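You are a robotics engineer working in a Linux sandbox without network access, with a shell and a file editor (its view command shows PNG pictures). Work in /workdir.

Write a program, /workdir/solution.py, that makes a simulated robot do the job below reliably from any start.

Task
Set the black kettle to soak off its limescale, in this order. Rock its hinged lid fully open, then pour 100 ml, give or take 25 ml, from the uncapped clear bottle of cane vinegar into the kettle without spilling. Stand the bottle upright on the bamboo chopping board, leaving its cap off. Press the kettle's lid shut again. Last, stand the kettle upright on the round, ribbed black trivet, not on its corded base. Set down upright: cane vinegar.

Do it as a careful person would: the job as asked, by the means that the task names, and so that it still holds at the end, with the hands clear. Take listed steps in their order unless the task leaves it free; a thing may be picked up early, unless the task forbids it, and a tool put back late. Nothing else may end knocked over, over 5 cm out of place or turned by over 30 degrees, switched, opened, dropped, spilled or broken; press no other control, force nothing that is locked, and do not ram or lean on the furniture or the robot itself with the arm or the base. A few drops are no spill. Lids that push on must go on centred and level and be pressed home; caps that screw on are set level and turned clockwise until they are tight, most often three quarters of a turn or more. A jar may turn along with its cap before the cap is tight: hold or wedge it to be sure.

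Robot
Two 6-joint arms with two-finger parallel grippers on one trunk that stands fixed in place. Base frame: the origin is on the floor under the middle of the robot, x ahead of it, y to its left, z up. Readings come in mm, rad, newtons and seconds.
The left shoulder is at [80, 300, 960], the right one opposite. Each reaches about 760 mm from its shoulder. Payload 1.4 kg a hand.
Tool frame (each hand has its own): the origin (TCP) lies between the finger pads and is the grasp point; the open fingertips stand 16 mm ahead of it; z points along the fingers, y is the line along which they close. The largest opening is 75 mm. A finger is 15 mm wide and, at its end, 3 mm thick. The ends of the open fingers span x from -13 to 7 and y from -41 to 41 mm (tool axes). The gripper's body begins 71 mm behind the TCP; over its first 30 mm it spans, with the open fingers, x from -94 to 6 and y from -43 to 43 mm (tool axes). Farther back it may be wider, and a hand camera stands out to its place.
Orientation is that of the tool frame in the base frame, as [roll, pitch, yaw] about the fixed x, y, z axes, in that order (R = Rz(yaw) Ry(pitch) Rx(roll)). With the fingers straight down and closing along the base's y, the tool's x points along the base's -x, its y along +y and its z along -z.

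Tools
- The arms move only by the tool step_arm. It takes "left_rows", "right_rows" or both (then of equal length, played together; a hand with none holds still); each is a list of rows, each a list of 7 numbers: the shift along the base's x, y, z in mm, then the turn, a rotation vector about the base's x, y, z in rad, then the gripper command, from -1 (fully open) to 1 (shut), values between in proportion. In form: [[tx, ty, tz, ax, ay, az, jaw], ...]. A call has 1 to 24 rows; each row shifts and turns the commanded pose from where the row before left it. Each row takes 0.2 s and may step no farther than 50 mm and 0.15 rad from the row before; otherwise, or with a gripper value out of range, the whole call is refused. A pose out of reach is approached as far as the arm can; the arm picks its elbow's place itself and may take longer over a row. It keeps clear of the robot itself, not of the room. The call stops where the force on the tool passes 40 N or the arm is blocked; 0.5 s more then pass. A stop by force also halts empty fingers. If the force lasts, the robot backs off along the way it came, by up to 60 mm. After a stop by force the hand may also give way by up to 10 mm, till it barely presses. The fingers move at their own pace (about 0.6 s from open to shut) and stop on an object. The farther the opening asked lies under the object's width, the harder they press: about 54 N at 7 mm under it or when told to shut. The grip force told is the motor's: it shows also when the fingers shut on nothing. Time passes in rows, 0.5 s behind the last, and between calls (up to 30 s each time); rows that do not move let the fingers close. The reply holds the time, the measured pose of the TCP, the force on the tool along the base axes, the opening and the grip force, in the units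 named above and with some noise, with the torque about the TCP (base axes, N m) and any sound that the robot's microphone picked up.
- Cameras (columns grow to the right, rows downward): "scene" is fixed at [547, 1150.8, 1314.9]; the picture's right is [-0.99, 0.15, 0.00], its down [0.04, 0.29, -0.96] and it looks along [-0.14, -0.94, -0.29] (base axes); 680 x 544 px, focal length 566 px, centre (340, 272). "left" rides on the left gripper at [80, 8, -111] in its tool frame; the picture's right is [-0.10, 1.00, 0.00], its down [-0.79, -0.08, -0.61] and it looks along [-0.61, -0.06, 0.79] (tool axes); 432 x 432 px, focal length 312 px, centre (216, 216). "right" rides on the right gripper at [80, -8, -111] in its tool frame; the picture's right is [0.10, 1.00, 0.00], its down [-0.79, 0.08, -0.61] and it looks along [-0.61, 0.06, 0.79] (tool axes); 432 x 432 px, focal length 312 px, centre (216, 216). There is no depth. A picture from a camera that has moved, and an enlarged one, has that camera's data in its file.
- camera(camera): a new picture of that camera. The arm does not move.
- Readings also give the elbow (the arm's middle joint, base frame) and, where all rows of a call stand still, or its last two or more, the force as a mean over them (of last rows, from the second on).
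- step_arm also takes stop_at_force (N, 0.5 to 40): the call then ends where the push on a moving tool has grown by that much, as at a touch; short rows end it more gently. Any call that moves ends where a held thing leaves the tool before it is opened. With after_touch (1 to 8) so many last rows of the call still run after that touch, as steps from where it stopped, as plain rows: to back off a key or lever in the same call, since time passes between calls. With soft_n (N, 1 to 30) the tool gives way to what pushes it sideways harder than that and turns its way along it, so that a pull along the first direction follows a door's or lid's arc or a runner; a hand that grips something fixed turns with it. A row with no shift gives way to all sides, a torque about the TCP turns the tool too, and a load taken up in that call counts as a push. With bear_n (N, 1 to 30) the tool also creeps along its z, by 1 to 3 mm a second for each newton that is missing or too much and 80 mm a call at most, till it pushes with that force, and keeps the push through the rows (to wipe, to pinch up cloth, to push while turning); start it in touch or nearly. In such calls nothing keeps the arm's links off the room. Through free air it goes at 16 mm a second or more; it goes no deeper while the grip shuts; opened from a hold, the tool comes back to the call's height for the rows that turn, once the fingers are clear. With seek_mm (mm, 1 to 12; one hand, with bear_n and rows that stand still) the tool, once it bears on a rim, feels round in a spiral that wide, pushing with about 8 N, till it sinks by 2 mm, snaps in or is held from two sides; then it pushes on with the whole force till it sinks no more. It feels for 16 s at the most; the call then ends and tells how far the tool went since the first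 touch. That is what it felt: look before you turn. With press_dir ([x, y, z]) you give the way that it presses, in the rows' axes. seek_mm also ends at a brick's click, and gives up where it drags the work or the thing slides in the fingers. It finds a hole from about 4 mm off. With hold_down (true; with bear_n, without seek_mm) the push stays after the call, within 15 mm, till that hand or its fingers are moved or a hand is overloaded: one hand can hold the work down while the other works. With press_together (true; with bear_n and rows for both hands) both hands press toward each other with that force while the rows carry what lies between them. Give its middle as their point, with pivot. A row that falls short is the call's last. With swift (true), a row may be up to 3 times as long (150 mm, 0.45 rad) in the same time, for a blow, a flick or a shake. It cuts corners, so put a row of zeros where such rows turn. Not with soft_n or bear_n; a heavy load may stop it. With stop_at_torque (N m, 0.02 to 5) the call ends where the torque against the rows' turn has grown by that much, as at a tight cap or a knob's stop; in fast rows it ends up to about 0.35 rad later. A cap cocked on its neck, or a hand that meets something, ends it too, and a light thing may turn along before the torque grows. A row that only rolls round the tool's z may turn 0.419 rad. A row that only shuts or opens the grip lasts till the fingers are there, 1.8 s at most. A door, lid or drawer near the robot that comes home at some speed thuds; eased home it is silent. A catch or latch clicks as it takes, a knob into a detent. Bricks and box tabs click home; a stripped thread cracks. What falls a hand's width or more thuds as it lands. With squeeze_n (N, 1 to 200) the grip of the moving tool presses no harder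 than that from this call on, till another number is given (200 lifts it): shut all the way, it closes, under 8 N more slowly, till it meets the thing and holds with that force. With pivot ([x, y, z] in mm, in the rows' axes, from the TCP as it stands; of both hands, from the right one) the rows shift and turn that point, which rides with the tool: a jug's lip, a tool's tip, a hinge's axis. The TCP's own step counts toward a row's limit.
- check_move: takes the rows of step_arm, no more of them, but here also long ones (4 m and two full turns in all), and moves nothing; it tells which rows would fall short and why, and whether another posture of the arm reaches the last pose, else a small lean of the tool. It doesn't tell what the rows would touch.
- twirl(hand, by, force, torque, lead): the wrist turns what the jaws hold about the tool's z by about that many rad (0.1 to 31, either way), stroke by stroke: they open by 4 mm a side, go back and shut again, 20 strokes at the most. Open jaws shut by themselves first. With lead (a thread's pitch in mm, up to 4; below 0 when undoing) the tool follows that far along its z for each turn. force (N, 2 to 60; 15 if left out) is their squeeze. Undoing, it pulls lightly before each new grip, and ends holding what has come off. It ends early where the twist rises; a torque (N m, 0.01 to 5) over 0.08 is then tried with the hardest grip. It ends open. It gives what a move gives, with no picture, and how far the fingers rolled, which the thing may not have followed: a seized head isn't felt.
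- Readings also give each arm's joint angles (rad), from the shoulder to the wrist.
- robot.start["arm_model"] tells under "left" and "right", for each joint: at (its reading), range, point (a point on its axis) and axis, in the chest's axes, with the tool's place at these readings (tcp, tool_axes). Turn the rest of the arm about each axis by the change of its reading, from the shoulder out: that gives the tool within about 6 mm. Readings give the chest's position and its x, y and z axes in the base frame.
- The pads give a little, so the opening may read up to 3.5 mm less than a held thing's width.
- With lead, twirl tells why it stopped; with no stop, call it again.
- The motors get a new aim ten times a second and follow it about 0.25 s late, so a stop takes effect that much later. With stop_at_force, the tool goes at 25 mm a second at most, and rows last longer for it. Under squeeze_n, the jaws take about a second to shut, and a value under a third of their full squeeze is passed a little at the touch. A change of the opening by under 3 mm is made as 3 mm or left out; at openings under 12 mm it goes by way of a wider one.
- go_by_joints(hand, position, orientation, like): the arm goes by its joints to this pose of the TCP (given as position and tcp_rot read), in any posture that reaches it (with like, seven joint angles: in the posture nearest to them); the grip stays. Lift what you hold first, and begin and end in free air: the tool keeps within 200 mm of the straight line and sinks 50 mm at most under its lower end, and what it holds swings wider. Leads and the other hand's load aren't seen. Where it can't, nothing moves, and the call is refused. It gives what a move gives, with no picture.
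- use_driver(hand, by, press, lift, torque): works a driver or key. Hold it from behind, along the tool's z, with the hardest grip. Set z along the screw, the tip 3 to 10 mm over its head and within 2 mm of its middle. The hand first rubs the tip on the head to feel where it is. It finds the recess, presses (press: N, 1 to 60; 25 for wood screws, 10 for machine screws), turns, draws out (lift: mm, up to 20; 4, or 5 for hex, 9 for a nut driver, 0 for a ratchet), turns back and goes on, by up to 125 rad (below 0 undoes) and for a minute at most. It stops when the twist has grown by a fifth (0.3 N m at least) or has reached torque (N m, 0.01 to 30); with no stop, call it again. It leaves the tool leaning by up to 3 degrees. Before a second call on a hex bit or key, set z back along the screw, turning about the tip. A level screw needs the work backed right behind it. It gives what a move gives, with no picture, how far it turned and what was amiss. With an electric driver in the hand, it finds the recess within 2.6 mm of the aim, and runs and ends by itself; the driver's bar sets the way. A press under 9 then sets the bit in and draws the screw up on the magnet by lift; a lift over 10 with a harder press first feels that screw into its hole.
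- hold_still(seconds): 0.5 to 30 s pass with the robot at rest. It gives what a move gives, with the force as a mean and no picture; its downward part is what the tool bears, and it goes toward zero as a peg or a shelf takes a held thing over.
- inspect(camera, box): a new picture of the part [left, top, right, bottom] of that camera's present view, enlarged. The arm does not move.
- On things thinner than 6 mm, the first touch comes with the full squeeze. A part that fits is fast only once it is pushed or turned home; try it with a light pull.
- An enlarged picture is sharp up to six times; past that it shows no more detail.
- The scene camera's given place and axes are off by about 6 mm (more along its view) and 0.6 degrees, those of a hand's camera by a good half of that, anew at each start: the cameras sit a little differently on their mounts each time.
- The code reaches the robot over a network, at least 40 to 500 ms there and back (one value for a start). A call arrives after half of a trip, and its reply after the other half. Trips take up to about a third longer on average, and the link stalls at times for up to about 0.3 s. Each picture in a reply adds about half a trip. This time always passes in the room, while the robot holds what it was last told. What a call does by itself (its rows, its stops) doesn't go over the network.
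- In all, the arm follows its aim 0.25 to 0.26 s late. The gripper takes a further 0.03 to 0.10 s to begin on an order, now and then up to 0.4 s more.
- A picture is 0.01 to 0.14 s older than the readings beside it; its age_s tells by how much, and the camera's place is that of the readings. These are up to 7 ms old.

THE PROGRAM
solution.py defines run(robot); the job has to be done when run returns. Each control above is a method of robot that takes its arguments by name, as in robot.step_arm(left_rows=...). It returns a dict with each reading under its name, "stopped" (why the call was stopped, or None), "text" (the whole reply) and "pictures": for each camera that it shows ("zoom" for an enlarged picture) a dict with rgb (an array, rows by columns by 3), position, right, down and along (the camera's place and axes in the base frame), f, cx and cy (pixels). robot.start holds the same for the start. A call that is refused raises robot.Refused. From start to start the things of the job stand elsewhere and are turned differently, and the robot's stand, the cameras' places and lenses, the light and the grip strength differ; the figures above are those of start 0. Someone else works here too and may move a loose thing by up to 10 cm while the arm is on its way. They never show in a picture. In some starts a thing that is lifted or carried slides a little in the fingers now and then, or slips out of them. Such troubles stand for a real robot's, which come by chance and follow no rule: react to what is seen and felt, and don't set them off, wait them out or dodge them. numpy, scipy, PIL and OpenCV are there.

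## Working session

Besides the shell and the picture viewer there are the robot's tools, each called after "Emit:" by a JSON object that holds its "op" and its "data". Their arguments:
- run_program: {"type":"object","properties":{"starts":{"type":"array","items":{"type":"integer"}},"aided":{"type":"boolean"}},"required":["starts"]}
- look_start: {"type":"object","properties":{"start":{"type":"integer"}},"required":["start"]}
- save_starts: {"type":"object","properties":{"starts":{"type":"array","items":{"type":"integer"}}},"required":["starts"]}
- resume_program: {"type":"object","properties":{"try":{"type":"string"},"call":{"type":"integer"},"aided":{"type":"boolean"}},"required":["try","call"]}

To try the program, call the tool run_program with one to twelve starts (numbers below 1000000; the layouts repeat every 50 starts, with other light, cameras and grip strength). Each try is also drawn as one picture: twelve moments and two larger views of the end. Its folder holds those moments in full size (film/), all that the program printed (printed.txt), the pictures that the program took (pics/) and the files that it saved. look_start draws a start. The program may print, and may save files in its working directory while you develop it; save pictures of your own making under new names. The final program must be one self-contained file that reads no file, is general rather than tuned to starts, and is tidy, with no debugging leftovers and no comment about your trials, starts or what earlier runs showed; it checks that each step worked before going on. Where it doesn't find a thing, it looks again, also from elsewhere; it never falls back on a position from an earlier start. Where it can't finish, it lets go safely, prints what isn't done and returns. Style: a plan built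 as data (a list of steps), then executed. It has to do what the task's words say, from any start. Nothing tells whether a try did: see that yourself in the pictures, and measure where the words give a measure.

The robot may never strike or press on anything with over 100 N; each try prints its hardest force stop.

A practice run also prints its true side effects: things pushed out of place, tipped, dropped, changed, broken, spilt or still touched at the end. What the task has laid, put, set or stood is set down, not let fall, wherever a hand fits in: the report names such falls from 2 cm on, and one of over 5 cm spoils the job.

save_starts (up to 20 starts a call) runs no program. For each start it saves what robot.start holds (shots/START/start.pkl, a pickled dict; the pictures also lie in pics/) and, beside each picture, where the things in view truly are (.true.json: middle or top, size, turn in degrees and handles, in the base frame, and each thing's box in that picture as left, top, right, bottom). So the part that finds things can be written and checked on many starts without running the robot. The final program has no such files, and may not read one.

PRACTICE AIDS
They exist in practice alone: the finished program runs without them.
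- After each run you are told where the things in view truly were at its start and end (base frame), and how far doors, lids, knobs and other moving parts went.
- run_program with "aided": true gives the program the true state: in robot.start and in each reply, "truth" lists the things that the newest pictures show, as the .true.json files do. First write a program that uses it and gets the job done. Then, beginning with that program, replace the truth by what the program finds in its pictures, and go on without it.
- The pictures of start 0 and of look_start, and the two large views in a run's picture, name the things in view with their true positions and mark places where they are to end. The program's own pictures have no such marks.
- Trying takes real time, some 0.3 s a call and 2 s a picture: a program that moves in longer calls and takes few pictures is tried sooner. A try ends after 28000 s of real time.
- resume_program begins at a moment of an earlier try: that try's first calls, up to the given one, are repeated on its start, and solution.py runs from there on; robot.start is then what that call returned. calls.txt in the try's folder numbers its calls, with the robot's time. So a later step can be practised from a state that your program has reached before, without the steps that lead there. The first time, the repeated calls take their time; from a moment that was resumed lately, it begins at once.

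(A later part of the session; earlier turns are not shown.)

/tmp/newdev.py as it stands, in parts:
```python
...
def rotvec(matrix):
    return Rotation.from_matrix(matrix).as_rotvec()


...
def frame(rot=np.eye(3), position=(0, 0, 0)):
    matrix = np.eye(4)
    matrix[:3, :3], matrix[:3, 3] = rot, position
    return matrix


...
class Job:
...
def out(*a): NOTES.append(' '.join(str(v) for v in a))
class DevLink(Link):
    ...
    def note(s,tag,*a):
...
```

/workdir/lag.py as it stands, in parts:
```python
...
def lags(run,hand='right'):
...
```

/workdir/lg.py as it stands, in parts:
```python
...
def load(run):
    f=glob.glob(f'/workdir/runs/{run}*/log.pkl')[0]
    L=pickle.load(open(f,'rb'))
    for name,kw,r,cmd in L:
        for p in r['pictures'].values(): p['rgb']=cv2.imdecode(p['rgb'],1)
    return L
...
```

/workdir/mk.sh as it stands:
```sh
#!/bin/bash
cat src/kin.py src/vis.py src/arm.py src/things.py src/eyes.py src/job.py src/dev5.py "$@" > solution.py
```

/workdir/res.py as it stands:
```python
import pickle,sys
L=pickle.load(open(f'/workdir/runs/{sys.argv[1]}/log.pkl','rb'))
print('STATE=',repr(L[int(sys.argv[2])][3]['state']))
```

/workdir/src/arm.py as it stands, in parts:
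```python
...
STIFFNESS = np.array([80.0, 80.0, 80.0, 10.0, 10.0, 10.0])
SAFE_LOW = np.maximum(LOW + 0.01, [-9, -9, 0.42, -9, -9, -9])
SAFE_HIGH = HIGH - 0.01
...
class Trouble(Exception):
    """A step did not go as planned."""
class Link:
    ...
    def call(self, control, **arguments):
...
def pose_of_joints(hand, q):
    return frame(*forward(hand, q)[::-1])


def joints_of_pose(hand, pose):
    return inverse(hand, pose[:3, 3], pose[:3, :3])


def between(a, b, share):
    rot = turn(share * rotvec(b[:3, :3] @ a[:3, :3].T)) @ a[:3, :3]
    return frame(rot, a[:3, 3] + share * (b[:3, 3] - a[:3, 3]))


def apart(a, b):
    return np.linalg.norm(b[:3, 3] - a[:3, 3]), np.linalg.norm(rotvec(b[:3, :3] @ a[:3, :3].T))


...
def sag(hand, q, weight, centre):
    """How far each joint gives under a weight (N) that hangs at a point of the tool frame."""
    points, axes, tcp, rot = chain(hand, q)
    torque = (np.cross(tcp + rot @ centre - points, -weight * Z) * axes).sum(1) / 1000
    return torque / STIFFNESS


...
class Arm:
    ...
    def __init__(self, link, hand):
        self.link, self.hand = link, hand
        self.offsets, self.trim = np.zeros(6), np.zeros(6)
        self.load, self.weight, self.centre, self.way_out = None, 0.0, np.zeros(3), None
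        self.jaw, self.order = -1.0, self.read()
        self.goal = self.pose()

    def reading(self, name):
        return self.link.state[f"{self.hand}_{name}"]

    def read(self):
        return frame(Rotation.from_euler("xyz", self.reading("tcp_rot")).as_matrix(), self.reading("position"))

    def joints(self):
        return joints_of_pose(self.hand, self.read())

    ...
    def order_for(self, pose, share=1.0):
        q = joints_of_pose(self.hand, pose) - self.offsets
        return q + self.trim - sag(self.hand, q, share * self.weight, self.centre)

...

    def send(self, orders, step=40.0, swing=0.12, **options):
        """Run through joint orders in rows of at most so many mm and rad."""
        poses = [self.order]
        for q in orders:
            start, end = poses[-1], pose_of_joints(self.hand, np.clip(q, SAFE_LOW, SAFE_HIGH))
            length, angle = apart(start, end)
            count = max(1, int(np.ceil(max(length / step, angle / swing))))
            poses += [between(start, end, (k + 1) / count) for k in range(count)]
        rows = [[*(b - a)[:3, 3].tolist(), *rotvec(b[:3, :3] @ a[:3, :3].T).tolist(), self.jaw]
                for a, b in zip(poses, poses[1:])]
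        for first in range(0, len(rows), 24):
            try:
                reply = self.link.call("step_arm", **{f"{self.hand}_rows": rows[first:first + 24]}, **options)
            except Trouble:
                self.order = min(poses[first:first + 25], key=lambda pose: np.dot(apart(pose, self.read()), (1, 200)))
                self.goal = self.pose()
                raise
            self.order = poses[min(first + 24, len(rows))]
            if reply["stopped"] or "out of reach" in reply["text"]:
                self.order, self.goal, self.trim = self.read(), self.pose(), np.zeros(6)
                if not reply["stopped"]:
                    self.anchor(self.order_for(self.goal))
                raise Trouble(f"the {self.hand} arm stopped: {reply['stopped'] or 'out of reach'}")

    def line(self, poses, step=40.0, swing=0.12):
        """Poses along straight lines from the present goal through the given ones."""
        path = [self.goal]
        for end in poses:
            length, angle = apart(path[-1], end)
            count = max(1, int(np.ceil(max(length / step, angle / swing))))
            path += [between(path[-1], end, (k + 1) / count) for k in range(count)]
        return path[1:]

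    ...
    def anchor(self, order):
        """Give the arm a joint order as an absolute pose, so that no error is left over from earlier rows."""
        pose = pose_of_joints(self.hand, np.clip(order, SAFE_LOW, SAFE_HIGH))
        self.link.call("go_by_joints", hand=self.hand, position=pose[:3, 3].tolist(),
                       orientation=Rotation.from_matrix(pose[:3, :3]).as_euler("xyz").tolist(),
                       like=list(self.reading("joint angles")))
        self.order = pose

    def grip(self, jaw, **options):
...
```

```bash
cd /workdir && cp final_v1.py solution.py && cat runs/047_start44/printed.txt; cut -c1-200 runs/047_start44/notes.txt
```

```text
   look 2 bottle share 0.48 x [-0.6 -1.7 -1.6 -1.1  0.6  1.   0.1  1.2  0.   0. ] err [-0. 20.] tilt 0
   look 4 bottle share 0.58 x [-0.   1.   0.9  0.8 -0.2 -0.5 -0.3 -0.   0.   0. ] err [-3. 20.] tilt 0
   look 9 bottle share 0.59 x [-0.1 -0.4 -0.5 -0.2  0.   0.4 -0.   0.1  0.   0. ] err [-3. 20.] tilt 0
   pinch 13 t 184.7 p [ 532.   92. 1005.] off [-0.6  0.6 -0.4] [-0.3  0.2  0.2] lag 5 gap 56.5 ofs [-0.   5.9 -5.8  7.8 -0.1  1.8]
lift lag 33/0.087 true 78/0.228 56.5 None [ 535.99   93.64 1019.42]
lift lag 39/0.094 true 84/0.235 56.5 None [ 536.75   94.53 1028.73]
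  !! 18 stopped (right hand): the held thing left the tool; the commanded pose is now the measured one
lift lag 18/0.039 true 64/0.181 38.7 stopped (right hand): the held thing left the tool; the commanded pose is now the measured one [ 540.77   98.   1064.69]
lift lag 31/0.077 true 76/0.219 35.0 None [ 539.11   94.02 1066.32]
shares (1, 0) took 19.5 lag 17/0.053 true 61/0.195
   weigh 37 1.895 sd 0.041 joints [1.6  2.15 2.02] band 0.54
shares (1, 0.4, 0) took 29.0 lag 17/0.051 true 61/0.193
   weigh 64 1.937 sd 0.045 joints [1.63 1.98 2.19] band 0.51
shares (1, 0.6, 0.3, 0.1, 0) took 47.79999999999998 lag 20/0.064 true 63/0.206
   weigh 109 2.008 sd 0.031 joints [1.67 2.25 2.18] band 0.41
gap 35.2
up 0 lag 12/0.036 true 54/0.178 [ 530.79   77.2  1066.52]
up 1 lag 15/0.036 true 57/0.179 [ 530.87   76.97 1066.43]
up 2 lag 18/0.046 true 60/0.188 [ 530.05   76.5  1066.56]
up 3 lag 21/0.054 true 63/0.197 [ 529.72   76.12 1066.44]
up 4 lag 23/0.060 true 65/0.202 [ 529.92   75.   1067.52]
up 5 lag 24/0.064 true 66/0.206 [ 529.39   75.93 1069.12]
up 6 lag 24/0.065 true 66/0.207 [ 528.66   76.84 1072.53]
up 7 lag 24/0.065 true 66/0.207 [ 529.48   76.03 1075.82]
up 8 lag 25/0.067 true 68/0.209 [ 529.23   75.89 1076.96]
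up 9 lag 25/0.065 true 68/0.207 [ 529.39   76.03 1079.93]
up 10 lag 25/0.065 true 67/0.207 [ 529.89   75.92 1083.49]
up 11 lag 24/0.062 true 67/0.205 [ 529.64   76.18 1086.88]
up 12 lag 23/0.062 true 66/0.205 [ 530.35   75.66 1090.84]
up 13 lag 24/0.065 true 67/0.207 [ 530.16   76.72 1093.07]
up 14 lag 24/0.065 true 66/0.207 [ 530.47   76.11 1096.46]
up 15 lag 23/0.063 true 66/0.205 [ 530.54   75.46 1099.87]
up 16 lag 24/0.063 true 66/0.205 [ 530.73   75.64 1102.21]
up 17 lag 23/0.062 true 65/0.204 [ 530.44   76.36 1106.34]
up 18 lag 23/0.062 true 66/0.205 [ 530.59   76.43 1108.69]
up 19 lag 23/0.062 true 66/0.205 [ 530.7    75.92 1111.87]
up 20 lag 22/0.062 true 65/0.204 [ 530.51   76.04 1115.91]
up 21 lag 22/0.063 true 65/0.206 [ 529.93   76.7  1118.46]
up 22 lag 23/0.061 true 66/0.203 [ 531.2    76.22 1120.85]
up 23 lag 22/0.062 true 66/0.205 [ 531.11   76.46 1124.06]
up 24 lag 24/0.065 true 67/0.207 [ 531.73   76.38 1125.66]
up 25 lag 23/0.062 true 66/0.204 [ 531.     76.65 1129.62]
up 26 lag 23/0.063 true 67/0.206 [ 530.96   75.71 1132.02]
up 27 lag 24/0.063 true 67/0.206 [ 531.02   76.28 1134.5 ]
up 28 lag 22/0.061 true 65/0.203 [ 531.16   76.21 1139.26]
up 29 lag 22/0.060 true 66/0.203 [ 531.21   76.69 1141.74]
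down 0 lag 26/0.077 true 70/0.220 [ 532.95   77.6  1125.88] [1.1, 2.1, -1.2]
down 1 lag 35/0.097 true 78/0.239 [ 533.18   78.03 1105.51] [9.3, 7.2, 2.2]
down 2 lag 34/0.097 true 78/0.239 [ 532.94   77.67 1094.33] [8.6, 6.3, 0.7]
down 3 lag 36/0.097 true 79/0.239 [ 532.47   77.6  1080.89] [6.0, 5.1, 0.5]
down 4 lag 35/0.096 true 78/0.238 [ 532.47   77.11 1070.16] [6.2, 4.9, 0.1]
down 5 lag 24/0.064 true 67/0.207 [ 533.82   77.86 1069.03] [5.9, 4.2, 1.2]
down 6 lag 11/0.024 true 56/0.167 [ 536.78   80.95 1069.17] [5.7, 6.4, 1.8]
down 7 lag 4/0.011 true 45/0.134 [ 537.76   81.56 1069.04] [5.4, 3.5, 3.8]
down 8 lag 15/0.049 true 36/0.097 [ 539.81   83.53 1069.3 ] [5.1, 3.7, 3.7]
down 9 lag 27/0.084 true 28/0.065 [ 541.5    84.72 1069.54] [4.8, 3.4, 1.3]
down 10 lag 39/0.115 true 23/0.042 [ 542.38   85.03 1069.19] [4.4, 3.4, 4.7]
down 11 lag 51/0.143 true 24/0.033 [ 543.07   85.7  1068.84] [3.2, 2.3, 5.5]
down 12 lag 62/0.178 true 29/0.050 [ 543.34   86.51 1067.94] [-0.8, -0.3, 5.6]
down 13 lag 74/0.203 true 38/0.071 [ 544.3    85.88 1067.74] [0.6, 0.2, 7.3]
```

```bash
cd /workdir && cp -r src src_v1 && python3 - <<'E'
import pickle,glob
for f in sorted(glob.glob('runs/*/log.pkl')):
    L=pickle.load(open(f,'rb'))
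    if len(L[0])!=4: continue
    for n,(name,kw,r,c) in enumerate(L):
        if name=='go_by_joints' and r.get('stopped'): print(f,n,r['stopped'],r.get(kw['hand']+'_finger_gap'))
E
python3 - <<'E'
p='/workdir/src/arm.py'; s=open(p).read()
s=s.replace('''        self.jaw, self.order = -1.0, self.read()
''','''        self.jaw, self.order, self.slack = -1.0, self.read(), SLACK
''')
s=s.replace('''SAFE_LOW = np''','''SLACK = 70.0
SAFE_LOW = np''',1)
old=s[s.index('    def send(self'):s.index('    def line(self')]
new='''    def strained(self, order):
        """Whether a load keeps the tool so far from an ordered pose that rows which end there count as blocked."""
        q = joints_of_pose(self.hand, order)
        resting = q + self.offsets - self.trim + sag(self.hand, q, self.weight, self.centre)
        return self.weight > 0 and apart(order, pose_of_joints(self.hand, resting))[0] > self.slack

    def halted(self, why):
        """Go on from where a stop has left the arm."""
        self.order, self.goal, self.trim = self.read(), self.pose(), np.zeros(6)
        if self.weight > 0 and "blocked" in why:
            self.slack = 0.0
        return Trouble(f"the {self.hand} arm stopped: {why}")

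    def play(self, poses, **options):
        """Go through up to 24 ordered poses in one call."""
        poses = [self.order, *poses]
        rows = [[*(b - a)[:3, 3].tolist(), *rotvec(b[:3, :3] @ a[:3, :3].T).tolist(), self.jaw]
                for a, b in zip(poses, poses[1:])]
        try:
            reply = self.link.call("step_arm", **{f"{self.hand}_rows": rows}, **options)
        except Trouble:
            self.order = min(poses, key=lambda pose: np.dot(apart(pose, self.read()), (1, 200)))
            self.goal = self.pose()
            raise
        self.order = poses[-1]
        if reply["stopped"]:
            raise self.halted(reply["stopped"])
        if "out of reach" in reply["text"]:
            trouble = self.halted("out of reach")
            self.anchor(self.order_for(self.goal))
            raise trouble

    def send(self, orders, step=40.0, swing=0.12, **options):
        """Run through joint orders in steps of at most so many mm and rad."""
        poses = [self.order]
        for q in orders:
            start, end = poses[-1], pose_of_joints(self.hand, np.clip(q, SAFE_LOW, SAFE_HIGH))
            length, angle = apart(start, end)
            count = max(1, int(np.ceil(max(length / step, angle / swing))))
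            poses += [between(start, end, (k + 1) / count) for k in range(count)]
        for batch in (poses[first:first + 24] for first in range(1, len(poses), 24)):
            if options or not self.strained(batch[-1]):
                self.play(batch, **options)
                continue
            for pose in batch:
                self.anchor(joints_of_pose(self.hand, pose))

'''
s=s.replace(old,new)
s=s.replace('''        self.link.call("go_by_joints", hand=self.hand, position=pose[:3, 3].tolist(),
                       orientation=Rotation.from_matrix(pose[:3, :3]).as_euler("xyz").tolist(),
                       like=list(self.reading("joint angles")))
        self.order = pose
''','''        reply = self.link.call("go_by_joints", hand=self.hand, position=pose[:3, 3].tolist(),
                               orientation=Rotation.from_matrix(pose[:3, :3]).as_euler("xyz").tolist(),
                               like=list(self.reading("joint angles")))
        self.order = pose
        if reply["stopped"]:
            raise self.halted(reply["stopped"])
''')
open(p,'w').write(s)
E
cat > cmp_weigh.py <<'E'
def weigh_by(j,shares):
    arm=j.right
    order, dither, gives = arm.order_for(j.scale), np.array([0, 0.03, 0.03, 0.06, 0, 0]), []
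    for side in [-1] + [1, -1] * 4:
        for share in shares: arm.anchor(order+side*share*dither)
        gives.append(arm.joints() - order)
    per_newton = sag("right", joints_of_pose("right", j.scale), 1.0, np.zeros(3))
    trust = STIFFNESS * per_newton * (0, 1, 1, 1, 0, 0)
    out('   BYJ',shares,'strain %.0f'%apart(arm.order,arm.pose())[0])
    j.link.note("weigh", np.array(gives[1:]), per_newton, trust)
_w=Job.weigh
def both(self):
    out('   STD strained',self.right.strained(pose_of_joints('right',self.right.order_for(self.scale))))
    w=_w(self); weigh_by(self,(1,0)); weigh_by(self,(1,0.4,0)); return w
Job.weigh=both
E
python3 res.py 046_start44 56 > cmd.py; echo "STEPS=(4,8)" >> cmd.py; ./mk.sh cmp_weigh.py cmd.py; grep -n MARK runs/046_start44/notes.txt
```

```text
runs/047_start44/log.pkl 18 stopped (right hand): the held thing left the tool; the commanded pose is now the measured one 38.7
1:MARK 7 t 15.9 get_ready
5:MARK 13 t 15.9 survey
15:MARK 32 t 51.1 turn_kettle
21:MARK 43 t 72.2 open_lid
23:MARK 56 t 102.6 weigh_empty_hand
35:MARK 91 t 163.0 bottle_to_trivet
```

Emit:
{"op": "resume_program", "data": {"try": "046_start44", "call": 56, "aided": true}}

```text
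start 44: the program ran to its end; ended at 1573 s after 1261 calls; force stops 0; side effects: none; picture: runs/048_start44/film.png
truly, at the start (base frame, mm): kettle lid middle [532.0, -166.0, 1099.0], turned to -0.0 degrees (shut 0.0, open 82.0); cane vinegar bottle middle [690.0, 214.0, 1001.0], turned 146.0 degrees; kettle middle [529.0, -194.0, 998.0], turned -95.0 degrees; trivet top [515.0, 63.0, 918.0], turned -170.0 degrees; kettle switch middle [431.0, -210.0, 922.0], turned to -0.0 degrees (shut 0.0, open 14.0); bottle cap middle [550.0, 240.0, 909.0], turned -90.0 degrees; mug middle [530.0, -410.0, 947.0], turned -150.0 degrees; trivet middle [515.0, 63.0, 909.0], turned -170.0 degrees; spotted baking dish middle [550.0, 550.0, 939.0], turned -105.0 degrees; browned chicken drumstick middle [580.0, 514.0, 947.0], turned -90.0 degrees; browned chicken thigh middle [534.0, 590.0, 946.0], turned -90.0 degrees; bamboo chopping board middle [615.0, 519.0, 914.0], turned -92.0 degrees; crockery cupboard door middle [455.0, 337.0, 510.0], turned to 0.0 degrees (shut 0.0, open 94.0)
truly, at the end (base frame, mm): kettle lid middle [545.0, -191.0, 1156.0], turned to 81.8 degrees (shut 0.0, open 82.0); cane vinegar bottle middle [688.0, 377.0, 1019.0], turned 148.0 degrees; kettle middle [541.0, -170.0, 998.0], turned -79.0 degrees; trivet top [515.0, 63.0, 918.0], turned -170.0 degrees; kettle switch middle [450.0, -212.0, 922.0], turned to 0.0 degrees (shut 0.0, open 14.0); mug middle [530.0, -410.0, 947.0], turned -150.0 degrees
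truly, parts that move: kettle lid turns from 0 (shut) to 82 (open) degrees: -0 at the start, -0 to 82 on the way, 81.8 at the end; kettle switch turns from 0 (shut) to 14 (open) degrees: -0 at the start, -0 to -0 on the way, 0 at the end; crockery cupboard door turns from 0 (shut) to 94 (open) degrees: 0 at the start, 0 to 0 on the way, 0 at the end
Trouble with 'pour 100 ml of vinegar into the kettle': the right arm stopped: stopped (right hand): the held thing left the tool; the commanded pose is now the measured one
Trouble with 'pour 100 ml of vinegar into the kettle': the right arm stopped: stopped in row 24 (right hand): the arm was blocked; the commanded pose is now the measured one
Trouble with 'pour 100 ml of vinegar into the kettle': the bottle has slid in the fingers
Trouble with 'pour 100 ml of vinegar into the kettle': the bottle has slid in the fingers
Poured 104 ml by weight
```

```bash
cd /workdir && cp final_v1.py solution.py; grep -vE 'look|slow|survey' runs/048_start44/notes.txt | cut -c1-200
```

```text
   STD strained False
   weigh 12 0.127 sd 0.092 joints [0.02 0.14 0.22] band 1.11
   BYJ (1, 0) strain 40
   weigh 30 0.151 sd 0.055 joints [0.24 0.16 0.06] band 1.39
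   BYJ (1, 0.4, 0) strain 43
   weigh 57 0.155 sd 0.031 joints [0.33 0.11 0.02] band 1.13
MARK 57 t 174.2 weigh_empty_hand
   pinch 71 t 201.7 p [ 692.  214. 1076.] off [ 0.5 -1.4 -1.8] [-0.2  0.4 -0.3] lag 4 gap 27.1 ofs [-0.4 -1.2  1.8 -1.7  0.7  1.5]
   seat 74 share 0.78 [-3.5  0.1  0.8] [-0.   0.6  0.1]
   unmoved 77 trivet ('0.72', array([-0.,  1., -0.]))
   sink 79 6:2.9(6) 2:3.2(3) -2:1.5(1) -6:0.6(1)
   down 82 t 217.8 p [ 530.   75. 1093.] off [-0.2  0.2  6.8] [-0.4 -0.5  0. ] lag 23 gap 27.1 ofs [-0.4 -1.2  1.8 -1.7  0.7  1.5]
      err [2. 3.] tilt 1 foot 919
MARK 87 t 227.8 bottle_to_trivet
   pinch 100 t 249.6 p [ 527.   90. 1006.] off [-0.1  1.   0.6] [ 0.1 -0.  -0.1] lag 4 gap 56.6 ofs [-0.   5.7 -5.4  7.5 -0.5  1.3]
  !! 103 stopped (right hand): the held thing left the tool; the commanded pose is now the measured one
TROUBLE 103 ['pour', 'lift_bottle', 'settle', 'send', 'anchor'] the right arm stopped: stopped (right hand): the held thing left the tool; the commanded pose is now the measured one
   front 122 [-2.16 82.28  0.76]
   pinch 137 t 302.1 p [ 529.   90. 1006.] off [0.1 0.7 0.7] [-0.1 -0.  -0. ] lag 7 gap 56.3 ofs [-0.5  5.6 -5.3  7.4  0.1  1.4]
   seat 143 share 0.57 [ 4.4 -0.2 -2.2] [-0.   1.6  0.1]
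   STD strained True
   weigh 208 2.566 sd 0.037 joints [2.69 2.54 2.46] band 1.11
   BYJ (1, 0) strain 57
   weigh 226 2.489 sd 0.055 joints [2.57 2.56 2.37] band 1.39
   BYJ (1, 0.4, 0) strain 59
   weigh 253 2.509 sd 0.068 joints [2.64 2.49 2.41] band 1.21
   seat 254 share 0.56 [ 0.4 -0.2 -0.9] [-0.1  0.4  0.2]
   STD strained True
   weigh 319 2.563 sd 0.030 joints [2.62 2.94 2.28] band 1.09
   BYJ (1, 0) strain 57
   weigh 337 2.515 sd 0.045 joints [2.71 2.35 2.43] band 1.44
   BYJ (1, 0.4, 0) strain 59
   weigh 364 2.550 sd 0.077 joints [2.67 2.62 2.4 ] band 1.15
   seat 365 share 0.55 [ 0.2 -0.2 -1.4] [-0.   0.1  0.1]
   unmoved 383 kettle ('0.64', array([2., 0., 0.]))
   tip 86.7 at 86.93 421 t 610.0 p [ 522.   -5. 1158.] off [-0.5 -1.7  7.3] [ 0.  -0.7 -0.3] lag 24 gap 54.5 ofs [-0.5  5.6 -5.3  7.4  0.1  1.4]
     true tilt 86 err [5. 2. 2.]
   STD strained True
   weigh 513 2.057 sd 0.095 joints [2.12 2.27 1.88] band 1.16
   BYJ (1, 0) strain 51
   weigh 531 2.059 sd 0.016 joints [2.14 2.2  1.9 ] band 1.40
   BYJ (1, 0.4, 0) strain 54
   weigh 558 2.002 sd 0.028 joints [2.2  2.15 1.74] band 1.27
   seat 559 share 0.44 [11.6  0.4  2.1] [-0.  -1.2  0.1]
   poured 559 235.83 180.35 86.93 2.68 183.5
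   unmoved 561 kettle ('0.63', array([ 2.,  0., -0.]))
  !! 562 stopped in row 24 (right hand): the arm was blocked; the commanded pose is now the measured one
TROUBLE 587 ['pour', 'pour_down_to', 'tip', 'follow', 'send', 'play'] the right arm stopped: stopped in row 24 (right hand): the arm was blocked; the commanded pose is now the measured one
   sink 598 6:3.9(13) 2:3.3(10) -2:4.8(5) -6:2.5(3) -10:3.9(-1) -14:-0.4(-1) -18:0.8(-2)
   down 610 t 818.1 p [ 538.   98. 1019.] off [ 2.8  3.1 16.7] [ 1.3 -1.7 -0.1] lag 4 gap 52.6 ofs [-0.5  5.6 -5.3  7.4  0.1  1.4]
      err [12. 27.] tilt 2 foot 916
   front 628 [-3.   81.92  0.77]
   pinch 641 t 863.0 p [ 518.   77. 1005.] off [-0.4  1.  -0.5] [-0.1  0.4 -0.1] lag 4 gap 55.7 ofs [-0.8  5.4 -5.1  7.1 -0.   1.3]
   seat 655 share 0.62 [14.3 -0.2  0.8] [-0.   0.   0.1]
TROUBLE 655 ['pour', 'check_seat'] the bottle has slid in the fingers
   sink 666 6:5.2(8) 2:3.1(5) -2:4.0(1) -6:3.9(-3) -10:1.2(-4) -14:-0.1(-4)
   down 676 t 899.1 p [ 523.   80. 1016.] off [ 2.3  2.5 10.4] [ 1.  -1.2 -0. ] lag 7 gap 55.7 ofs [-0.8  5.4 -5.1  7.1 -0.   1.3]
      err [-1. 11.] tilt 2 foot 914
   front 695 [-2.75 82.21  0.79]
   pinch 707 t 943.4 p [ 526.   80. 1006.] off [0.5 0.8 0.5] [ 0.3  0.  -0.1] lag 4 gap 55.7 ofs [-1.   5.4 -5.   6.9 -0.1  1.2]
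   seat 721 share 0.64 [23.6 -0.6  4.9] [ 0.  -1.2 -0.1]
TROUBLE 721 ['pour', 'check_seat'] the bottle has slid in the fingers
   sink 730 6:1.7(19) 2:3.1(16) -2:3.1(13) -6:0.6(12) -10:3.2(9) -14:3.0(6) -18:4.6(1) -22:3.3(-2) -26:1.0(-3) -30:0.0(-3)
   down 748 t 985.7 p [ 527.   81. 1026.] off [ 0.7  1.4 27. ] [ 1.4 -1.8 -0.1] lag 8 gap 55.9 ofs [-1.   5.4 -5.   6.9 -0.1  1.2]
      err [ 3. 11.] tilt 3 foot 915
   front 767 [-3.13 82.14  0.81]
   pinch 779 t 1030.6 p [ 532.   81. 1006.] off [0.2 0.2 1.1] [0.2 0.1 0. ] lag 5 gap 55.9 ofs [-1.2  5.4 -5.1  6.9  0.4  1.3]
   seat 793 share 0.53 [ 1.1 -0.1  0.8] [-0.2  1.6  0.6]
   STD strained True
   weigh 858 2.024 sd 0.050 joints [2.19 1.76 2.03] band 1.06
   BYJ (1, 0) strain 50
   weigh 876 2.063 sd 0.059 joints [2.13 2.21 1.91] band 1.45
   BYJ (1, 0.4, 0) strain 51
   weigh 903 2.041 sd 0.039 joints [2.24 2.05 1.86] band 1.20
   seat 904 share 0.64 [ 4.9 -0.2 -0.4] [-0.2 -1.9  0.6]
   STD strained True
   weigh 969 2.071 sd 0.109 joints [2.24 2.1  1.9 ] band 1.08
   BYJ (1, 0) strain 50
   weigh 987 2.032 sd 0.079 joints [2.1  2.08 1.94] band 1.32
   BYJ (1, 0.4, 0) strain 50
   weigh 1014 2.064 sd 0.069 joints [2.23 2.06 1.91] band 1.25
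   seat 1015 share 0.62 [ 1.7 -0.2  0.3] [-0.  -1.1  0.1]
   unmoved 1033 kettle ('0.62', array([ 2., -0.,  0.]))
   tip 89.0 at 89.61 1074 t 1347.1 p [ 520.  -14. 1161.] off [-0.3 -1.3  6.4] [ 0.4 -0.6 -0.3] lag 18 gap 55.7 ofs [-1.2  5.4 -5.1  6.9  0.4  1.3]
     true tilt 89 err [0. 3. 5.]
   STD strained True
   weigh 1167 1.573 sd 0.076 joints [1.71 1.48 1.5 ] band 1.10
   BYJ (1, 0) strain 46
   weigh 1185 1.607 sd 0.019 joints [1.67 1.72 1.48] band 1.45
   BYJ (1, 0.4, 0) strain 46
   weigh 1212 1.589 sd 0.035 joints [1.7  1.67 1.44] band 1.26
   seat 1213 share 0.73 [ 8.7 -0.1  2.3] [ 0.  -0.6 -0.1]
   poured 1213 235.83 131.63 89.61 2.67 133.68
   sink 1222 6:2.3(8) 2:4.2(4) -2:5.0(-1) -6:1.6(-3) -10:0.7(-4)
   down 1230 t 1512.5 p [ 531.   81. 1018.] off [0.6 1.3 6.4] [ 0.8 -0.8  0.1] lag 3 gap 55.7 ofs [-1.2  5.4 -5.1  6.9  0.4  1.3]
      err [ 3. 10.] tilt 3 foot 914
MARK 1236 t 1525.8 pour
   spot 1237 [684.07 378.55 918.  ]
   pinch 1247 t 1546.8 p [ 538.   78. 1099.] off [ 2.  -1.   3.1] [-0.1 -0.4  0. ] lag 3 gap 26.3 ofs [-0.3 -1.3  1.9 -2.1  0.5  1.5]
   seat 1250 share 0.84 [ 1.6 -0.3 -0.5] [ 0.   0.8 -0.1]
   sink 1254 6:5.2(7) 2:2.3(4) -2:0.2(4)
   down 1256 t 1562.0 p [ 691.  379. 1102.] off [3.3 0.3 6.3] [ 0.2 -0.9  0.1] lag 7 gap 26.3 ofs [-0.3 -1.3  1.9 -2.1  0.5  1.5]
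      err [3. 0.] tilt 1 foot 922
MARK 1261 t 1573.1 bottle_to_board
```

```bash
cd /workdir && cat > t1.py <<'E'
exec(open('lag.py').read().split("if __name__")[0])
L=pickle.load(open('runs/048_start44/log.pkl','rb'))
o={x[0]:x for x in lags('048_start44')}
for n in list(range(365,372))+list(range(379,390))+list(range(558,567))+list(range(1031,1040)):
    name,kw,r,c=L[n]
    if n not in o: print(n,name); continue
    x=o[n]
    rd=frame(Rotation.from_euler('xyz',r['right_tcp_rot']).as_matrix(),r['right_position'])
    print(n,name,x[2],r['t'],r['right_position'],joints_of_pose('right',rd),'lag %.0f %.3f'%x[3:5],x[7],x[8],x[5])
print(np.array(L[562][1]['right_rows'])[[0,1,10,22,23]])
print(L[562][2]['text'][300:1200])
print(L[562][2].get('truth'))
E
python3 t1.py; ls runs/048_start44/pics | head -70 | tr '\n' ' '
```

```text
365 camera
366 go_by_joints 0 547.5 [522.3, 68.1, 1112.4] [ 0.669  0.343  1.529 -0.143 -0.     0.046] lag 36 0.092 [-0.001 -0.035 -0.013 -0.043 -0.004  0.01 ] [7.8, 7.9, -0.1] 55.3
367 go_by_joints 0 548.6 [520.3, 59.9, 1132.5] [ 0.656  0.305  1.526 -0.132 -0.005  0.127] lag 32 0.086 [-0.002 -0.031 -0.008 -0.046 -0.004  0.01 ] [2.5, 2.8, -2.7] 55.3
368 go_by_joints 0 549.6 [519.0, 51.7, 1145.9] [ 0.642  0.277  1.526 -0.117 -0.012  0.206] lag 35 0.092 [-0.003 -0.033 -0.01  -0.048 -0.004  0.012] [4.0, 3.4, -2.9] 55.3
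369 go_by_joints 0 551.3 [517.6, 42.0, 1162.7] [ 0.626  0.244  1.523 -0.102 -0.021  0.289] lag 34 0.090 [-0.001 -0.029 -0.013 -0.047 -0.004  0.009] [2.7, 2.1, -2.9] 54.6
370 go_by_joints 0 552.4 [515.9, 35.0, 1173.3] [ 0.616  0.221  1.521 -0.084 -0.035  0.368] lag 39 0.100 [-0.004 -0.031 -0.022 -0.045 -0.001  0.011] [2.9, 2.3, -2.0] 54.6
371 go_by_joints 0 553.5 [513.9, 26.6, 1177.7] [ 0.602  0.191  1.553 -0.097 -0.041  0.441] lag 34 0.105 [-0.003 -0.03  -0.001 -0.072 -0.006  0.015] [3.3, 3.3, 0.7] 54.6
379 go_by_joints 0 562.1 [506.8, -25.6, 1173.5] [ 0.527  0.036  1.868 -0.316 -0.149  1.022] lag 35 0.109 [-0.001 -0.027 -0.006 -0.068  0.001  0.028] [3.3, 1.5, -0.6] 54.6
380 go_by_joints 0 563.2 [505.5, -23.7, 1173.6] [ 0.528  0.035  1.892 -0.355 -0.147  1.081] lag 34 0.108 [ 0.    -0.023 -0.007 -0.071  0.004  0.027] [3.6, 1.6, 0.4] 54.6
381 go_by_joints 0 564.3 [504.6, -22.2, 1174.8] [ 0.53   0.036  1.907 -0.385 -0.147  1.127] lag 33 0.109 [-0.    -0.021 -0.006 -0.073  0.009  0.03 ] [1.8, 1.4, -1.0] 54.6
382 go_by_joints 0 565.4 [503.0, -19.8, 1177.5] [ 0.532  0.036  1.922 -0.419 -0.143  1.182] lag 31 0.102 [-0.001 -0.018 -0.005 -0.072  0.009  0.024] [2.6, 1.3, 1.8] 54.6
383 inspect
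384 go_by_joints 0 567.0 [503.0, -20.2, 1177.8] [ 0.531  0.036  1.927 -0.429 -0.141  1.184] lag 31 0.103 [ 0.    -0.017 -0.007 -0.068  0.009  0.033] [2.1, 1.4, -1.0] 54.6
385 go_by_joints 0 568.1 [502.5, -20.2, 1178.5] [ 0.531  0.034  1.928 -0.428 -0.143  1.2  ] lag 30 0.104 [-0.    -0.015 -0.005 -0.076  0.011  0.027] [3.5, 1.0, -0.6] 54.6
386 go_by_joints 0 569.1 [502.5, -20.1, 1178.8] [ 0.53   0.035  1.929 -0.43  -0.139  1.209] lag 30 0.107 [ 0.001 -0.015 -0.003 -0.08   0.009  0.029] [1.5, 1.7, 0.2] 54.6
387 go_by_joints 0 570.2 [501.9, -19.1, 1180.6] [ 0.529  0.036  1.934 -0.448 -0.13   1.224] lag 29 0.097 [ 0.002 -0.016 -0.005 -0.069 -0.     0.025] [1.8, 0.5, 0.0] 54.6
388 go_by_joints 0 571.2 [501.1, -18.8, 1180.2] [ 0.53   0.035  1.942 -0.457 -0.13   1.234] lag 29 0.097 [ 0.001 -0.014 -0.01  -0.066  0.001  0.027] [0.4, 1.6, 0.1] 54.6
389 go_by_joints 0 572.3 [501.2, -19.2, 1181.5] [ 0.529  0.035  1.943 -0.463 -0.13   1.243] lag 28 0.096 [ 0.002 -0.013 -0.008 -0.066  0.002  0.028] [1.3, 1.0, -0.8] 54.6
558 go_by_joints 0 755.8 [522.8, 72.6, 1123.1] [ 0.68   0.345  1.514 -0.164 -0.003 -0.022] lag 10 0.035 [ 0.002 -0.001 -0.006 -0.028  0.001 -0.002] [-2.1, -1.4, -1.8] 52.9
559 camera
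560 step_arm 17 760.7 [505.7, -28.4, 1182.2] [ 0.497  0.028  1.91  -0.397 -0.086  1.177] lag 23 0.075 [-0.003 -0.017 -0.001 -0.051  0.008  0.023] [4.0, 1.2, 1.0] 52.9
561 inspect
562 step_arm 24 767.5 [500.8, -24.4, 1179.4] [ 0.496  0.039  1.994 -0.533 -0.065  1.43 ] lag 31 0.116 [ 0.    -0.009 -0.002 -0.096  0.003  0.036] [-0.4, 0.2, 0.3] 52.9
563 go_by_joints 0 768.5 [501.9, -25.4, 1175.1] [ 0.494  0.039  1.99  -0.518 -0.065  1.373] lag 29 0.074 [ 0.    -0.017 -0.026 -0.03  -0.002  0.01 ] [-6.0, -2.3, -6.1] 52.9
564 go_by_joints 0 769.6 [503.7, -25.9, 1173.9] [ 0.495  0.038  1.968 -0.478 -0.071  1.312] lag 31 0.080 [-0.001 -0.021 -0.022 -0.036  0.002  0.01 ] [3.1, 0.8, -3.8] 52.9
565 go_by_joints 0 770.7 [505.3, -26.5, 1172.9] [ 0.495  0.039  1.949 -0.447 -0.075  1.249] lag 32 0.081 [-0.001 -0.025 -0.022 -0.033  0.002  0.011] [-0.1, -0.8, -4.6] 52.9
566 go_by_joints 0 771.7 [506.8, -28.5, 1171.7] [ 0.494  0.037  1.937 -0.424 -0.083  1.189] lag 33 0.080 [-0.    -0.026 -0.028 -0.024  0.005  0.011] [0.4, 0.1, -5.6] 52.9
1031 go_by_joints 0 1298.0 [500.3, -24.1, 1173.0] [ 0.499  0.024  1.894 -0.325 -0.05   1.132] lag 26 0.084 [ 0.    -0.018 -0.003 -0.059  0.003  0.019] [2.1, 2.3, -0.2] 55.7
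1032 go_by_joints 0 1299.1 [499.4, -22.7, 1175.1] [ 0.501  0.024  1.912 -0.361 -0.05   1.177] lag 24 0.082 [-0.    -0.015 -0.    -0.062  0.008  0.023] [2.6, 2.0, 1.1] 55.7
1033 inspect
1034 go_by_joints 0 1300.8 [498.3, -21.8, 1174.4] [ 0.503  0.022  1.92  -0.372 -0.051  1.19 ] lag 25 0.083 [-0.003 -0.014 -0.005 -0.06   0.011  0.022] [6.0, 2.6, 0.4] 55.7
1035 go_by_joints 0 1301.8 [499.0, -22.7, 1175.5] [ 0.5    0.023  1.921 -0.378 -0.048  1.199] lag 24 0.083 [ 0.    -0.014 -0.002 -0.061  0.009  0.024] [2.0, 1.7, -0.9] 55.7
1036 go_by_joints 0 1302.9 [498.2, -21.9, 1174.6] [ 0.501  0.023  1.932 -0.395 -0.047  1.211] lag 25 0.080 [-0.002 -0.014 -0.009 -0.052  0.01   0.022] [-0.5, -0.9, -3.1] 55.7
1037 go_by_joints 0 1303.9 [498.5, -22.2, 1176.4] [ 0.5    0.023  1.931 -0.398 -0.048  1.221] lag 24 0.080 [-0.001 -0.013 -0.005 -0.057  0.012  0.024] [-0.9, 0.1, -1.0] 55.7
1038 go_by_joints 0 1305.0 [497.4, -21.3, 1177.8] [ 0.5    0.023  1.938 -0.414 -0.039  1.235] lag 23 0.073 [-0.    -0.012 -0.007 -0.049  0.004  0.021] [1.5, 1.5, -2.3] 55.7
1039 go_by_joints 0 1306.0 [497.0, -20.9, 1178.1] [ 0.499  0.023  1.938 -0.414 -0.035  1.245] lag 23 0.077 [ 0.    -0.012 -0.004 -0.057  0.001  0.022] [0.7, 1.3, -1.3] 55.7
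[[-0.243  0.194  0.212  0.012  0.002  0.002  1.   ]
 [-0.244  0.193  0.212  0.012  0.002  0.002  1.   ]
 [-0.245  0.183  0.209  0.012  0.002  0.002  1.   ]
 [-0.199 -0.002  0.297  0.01   0.001  0.002  1.   ]
 [-0.199 -0.002  0.297  0.01   0.001  0.002  1.   ]]
osition: [500.8, -24.4, 1179.4]
right_tcp_rot: [1.499, 0.136, 1.992]
right_force: [-0.4, 0.2, 0.3]
right_torque: [-0.01, -0.09, -0.02]
right_finger_gap: 52.9
right_grip_force: 25.9
right_joint angles: [0.496, 0.038, 0.0, 1.993, -0.532, 1.635, 1.429]
right_elbow: [86.9, -285.9, 1224.2]
right joints allow a turn about the tool's z of: [0.524, -3.316]
chest position: [0.0, 0.1, 960.0]
chest axes: [[1.0, 0.0, 0.0], [0.0, 1.0, 0.0], [0.0, 0.0, 1.0]]
stops so far: 1
stopped in row 24 (right hand): the arm was blocked; the commanded pose is now the measured one
[{'name': 'kettle lid', 'centre': [545.0, -191.0, 1156.0], 'handles': [[549.0, -212.0, 1176.0]], 'moves': 'turns', 'axis': [0.98, 0.19, 0.0], 'pivot': [546.0, -200.0, 1099.0], 'now': 81.8, 'shut_open': [0.0, 82.0]}, {'name': 'cane vinegar bottle', 'centre': [499.0, -23.0, 1142.0], 'size': [58.0, 58.0, 203.0], 'yaw': 39.0, 'tilt': 82, 'foot_top_z': [1093.0, 1190.0]}, {'name': 'kettle', 'centre': [541.0, -170.0, 998.0], 'size': [219.0, 156.0, 196.0], 'yaw': -79.0, 'tilt': 0, 'foot_top_z': [900.0, 1096.0], 'handles': [[558.0, -262.0, 1013.0]]}, {'name': 'trivet', 'top': [515.0, 63.0, 918.0], 'size': [122.0, 122.0], 'yaw': -170.0}, {'name': 'trivet', 'centre': [515.0, 63.0, 909.0], 'size': [180.0, 180.0, 18.0], 'yaw': -170.0, 'tilt': 0, 'foot_top_z': [900.0, 918.0]}, {'name': 'lime', 'centre': [787.0, 17.0, 930.0], 'size': [43.0, 43.0, 43.0], 'yaw': -92.0, 'tilt': 32, 'foot_top_z': [898.0, 961.0]}, {'name': 'red onion', 'centre': [804.0, -30.0, 934.0], 'size': [58.0, 58.0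, 52.0], 'yaw': -92.0, 'tilt': 12, 'foot_top_z': [900.0, 967.0]}, {'name': 'bottle cap', 'centre': [550.0, 240.0, 909.0], 'size': [33.0, 33.0, 18.0], 'yaw': -90.0, 'tilt': 0, 'foot_top_z': [900.0, 918.0]}, {'name': 'lime', 'centre': [809.0, 55.0, 929.0], 'size': [44.0, 44.0, 44.0], 'yaw': -92.0, 'tilt': 37, 'foot_top_z': [894.0, 964.0]}, {'name': 'copper wire basket', 'centre': [843.0, 6.0, 950.0], 'size': [253.0, 247.0, 91.0], 'yaw': -90.0, 'tilt': 0, 'foot_top_z': [905.0, 996.0]}, {'name': 'white deep plate', 'centre': [843.0, 6.0, 918.0], 'size': [262.0, 258.0, 35.0], 'yaw': -90.0, 'tilt': 0, 'foot_top_z': [900.0, 935.0]}, {'name': 'red onion', 'centre': [876.0, -26.0, 936.0], 'size': [64.0, 64.0, 56.0], 'yaw': -90.0, 'tilt': 10, 'foot_top_z': [900.0, 971.0]}, {'name': 'red onion', 'centre': [876.0, 39.0, 933.0], 'size': [58.0, 58.0, 52.0], 'yaw': -90.0, 'tilt': 17, 'foot_top_z': [898.0, 968.0]}, {'name': 'mug', 'centre': [530.0, -410.0, 947.0], 'size': [116.0, 78.0, 95.0], 'yaw': -150.0, 'tilt': 0, 'foot_top_z': [900.0, 995.0], 'handles': [[484.0, -437.0, 955.0]]}]
1018_right.json 1018_right.png 1131_right.json 1131_right.png 1149_zoom.json 1149_zoom.png 1192_zoom.json 1192_zoom.png 1332_right.json 1332_right.png 1350_zoom.json 1350_zoom.png 1353_right.json 1353_right.png 1356_scene.json 1356_scene.png 1358_left.json 1358_left.png 1360_left.json 1360_left.png 1363_left.json 1363_left.png 1369_left.json 1369_left.png 1376_zoom.json 1376_zoom.png 1379_left.json 1379_left.png 144_left.json 144_left.png 147_left.json 147_left.png 150_left.json 150_left.png 158_left.json 158_left.png 162_zoom.json 162_zoom.png 168_zoom.json 168_zoom.png 172_left.json 172_left.png 175_right.json 175_right.png 176_zoom.json 176_zoom.png 179_right.json 179_right.png 181_right.json 181_right.png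 184_right.json 184_right.png 192_scene.json 192_scene.png 197_zoom.json 197_zoom.png 198_zoom.json 198_zoom.png 199_zoom.json 199_zoom.png 200_zoom.json 200_zoom.png 202_zoom.json 202_zoom.png 203_zoom.json 203_zoom.png 204_zoom.json 204_zoom.png 205_zoom.json 205_zoom.png 
```

```bash
cd /workdir && ls -d runs/*_start0 runs/*_start1 | tr '\n' ' '; for r in $(ls -d runs/*_start0 runs/*_start1); do grep -h 'ofs' $r/notes.txt $r/printed.txt 2>/dev/null | tail -4 | cut -c1-170 | sed "s|^|$r |"; done | tail -30; for s in 20 21 22 23 24 25 26 27 28 29; do grep -h ' tip ' runs/043_start$s/notes.txt | head -1 | grep -o 'ofs.*'; done
```

```text
runs/002_start1 runs/003_start0 runs/004_start0 runs/005_start1 runs/006_start0 runs/007_start0 runs/008_start0 runs/009_start0 runs/010_start0 runs/011_start0 runs/012_start0 runs/013_start0 runs/014_start0 runs/015_start0 runs/016_start0 runs/017_start0 runs/018_start0 runs/019_start0 runs/020_start0 runs/022_start1 runs/023_start1 runs/024_start1 runs/025_start1 runs/026_start1 runs/027_start0 runs/028_start0 runs/022_start1    171 pinch t 279.6 p [ 504.   24. 1098.] off [ 1.3 -0.3  2.4] [-0.2 -0.4 -0.2] lag 2 gap 26.8 ofs [-0.4 -3.8  4.1 -4.9  0.4  0.7]
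runs/022_start1    180 down t 292.0 p [ 666.  328. 1102.] off [4.3 0.7 6.4] [ 0.  -2.7  0.1] lag 21 gap 26.8 ofs [-0.4 -3.8  4.1 -4.9  0.4  0.7]
runs/022_start1    195 pinch t 316.1 p [ 534. -295. 1176.] off [0.2 0.8 0.7] [ 0.1 -0.1 -0.1] lag 5 gap 22.9 ofs [ 0.3  1.2 -1.6  2.8 -1.1 -0. ]
runs/022_start1    219 pinch t 347.9 p [ 559. -335. 1036.] off [ 2.5  0.4 -0.1] [-0.3 -0.5  0.5] lag 10 gap 22.9 ofs [ 0.3  1.1 -1.1  2.5 -1.5 -0.5]
runs/023_start1    14 at grip t 346.3 p [ 556. -338.  998.] off [-0.8 -0.  -1.1] [ 0.   0.2 -0.2] lag 7 gap 52.0 ofs [ 0.3  1.  -1.1  2.6 -1.4 -0.3]
runs/023_start1    15 pinch t 347.3 p [ 558. -338.  999.] off [ 0.5 -0.8 -0.5] [-1.6 -0.2  0.5] lag 5 gap 21.9 ofs [ 0.3  1.  -1.1  2.6 -1.4 -0.3]
runs/023_start1    18 lifted t 351.0 p [ 564. -337. 1035.] off [ 6.4  0.1 -4.3] [ 0.6 -0.4 -0.4] lag 99 gap 21.9 ofs [ 0.3  1.  -1.1  2.6 -1.4 -0.3]
runs/024_start1    11 pinch t 171.3 p [ 495.   14. 1016.] off [-1.1  0.9 -1.2] [-0.2  0.4  0.1] lag 2 gap 56.9 ofs [ 0.5  1.6 -1.4  3.1 -2.5 -0.4]
runs/024_start1    40 tip 74.0 short -0.06 t 229.5 p [ 492. -110. 1147.] off [0.5 0.4 1.4] [-0.2  0.2 -0.1] lag 18 gap 56.7 ofs [ 0.5  1.6 -1.4  3.1 -2.5 -0.4]
runs/024_start1    66 tip 74.0 short -0.10 t 287.7 p [ 492. -111. 1147.] off [ 0.3 -0.   1.2] [-0.3  0.3  0.1] lag 18 gap 56.7 ofs [ 0.5  1.6 -1.4  3.1 -2.5 -0.4]
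runs/025_start1    pinch 330 t 486.8 p [ 461. -172. 1125.] off [-0.2  0.1 -0.2] [-0.  -0.3  0. ] lag 6 gap 22.6 ofs [ 1.2  1.3 -1.   2.5 -3.  -0.8]
runs/025_start1    pinch 342 t 501.4 p [ 465. -165. 1127.] off [2.2 0.6 3.6] [ 0.1 -0.6  0.2] lag 2 gap 22.9 ofs [ 1.3  1.7 -1.5  3.1 -2.7 -1. ]
runs/025_start1    pinch 357 t 527.6 p [ 511.   30. 1007.] off [0.6 0.6 1.6] [-0.1  0.   0.3] lag 4 gap 56.2 ofs [ 1.2  1.7 -1.7  3.5 -2.3 -0.4]
runs/025_start1    down 381 t 566.6 p [ 514.   32. 1006.] off [ 0.9  1.1 -1.5] [ 0.4 -0.8 -0. ] lag 13 gap 56.2 ofs [ 1.2  1.7 -1.7  3.5 -2.3 -0.4]
runs/026_start1    down 124 t 387.6 p [ 668.  328. 1102.] off [ 4.  -0.2  5.4] [-0.1 -3.9  0.1] lag 29 gap 26.8 ofs [-0.3 -3.7  4.1 -4.9  0.4  0.7]
runs/026_start1    pinch 143 t 412.7 p [ 530. -261. 1176.] off [ 0.8 -0.2  1.9] [-0.2 -0.6 -0.1] lag 3 gap 22.9 ofs [ 1.1  1.9 -2.1  2.7 -1.6  0.2]
runs/026_start1    pinch 162 t 441.8 p [ 545. -299. 1000.] off [ 1.1 -0.   0.9] [-1.7 -0.2  0.3] lag 4 gap 21.9 ofs [ 0.8  1.6 -1.6  2.5 -1.6 -0.3]
runs/026_start1    down 164 t 464.1 p [ 546.  -82. 1018.] off [-1.2  3.3  0.5] [-0.9 -0.5  1.4] lag 3 gap 21.9 ofs [ 0.8  1.6 -1.6  2.5 -1.6 -0.3]
runs/028_start0    down 328 t 718.1 p [ 496.  -53. 1018.] off [-2.7  2.6  0.3] [-1.5 -0.9  1.3] lag 6 gap 21.8 ofs [ 0.2  0.6 -0.6  0.7  0.8 -1. ]
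runs/028_start0    down 332 t 741.2 p [ 484. -273.  998.] off [-0.   1.  -0.8] [-1.7  0.2  1. ] lag 6 gap 21.8 ofs [ 0.2  0.6 -0.6  0.7  0.8 -1. ]
runs/028_start0    pinch 351 t 773.0 p [ 489. -270. 1000.] off [ 0.3 -0.7  0.7] [-1.2 -0.4  0.3] lag 5 gap 21.8 ofs [ 0.3  0.3 -0.3  0.4  0.6 -0.8]
runs/028_start0    down 352 t 794.0 p [ 503.  -49. 1020.] off [-1.7  3.6  2.5] [-1.1 -1.2  1.6] lag 6 gap 21.8 ofs [ 0.3  0.3 -0.3  0.4  0.6 -0.8]
ofs [ 0.1  4.  -3.   5.2 -0.3  2.3]
ofs [ 0.2  1.4 -1.3  1.5  0.9  2.9]
ofs [-0.7  0.7 -0.4  0.7  1.3  1.1]
ofs [ 0.9  0.9 -1.1  1.4 -2.  -3.8]
ofs [ 0.4 -0.9  0.6 -0.1 -0.4 -1.3]
ofs [ 0.1  3.  -3.   3.8  0.2 -1.5]
ofs [ 0.2  0.8 -1.2  1.8  0.9  1.9]
ofs [-0.   2.1 -2.2  2.8  0.   1. ]
ofs [ 1.1 -1.3  1.2 -1.  -1.3  1.8]
ofs [ 0.8 -0.5  0.7 -1.5 -0.9 -0.4]
```

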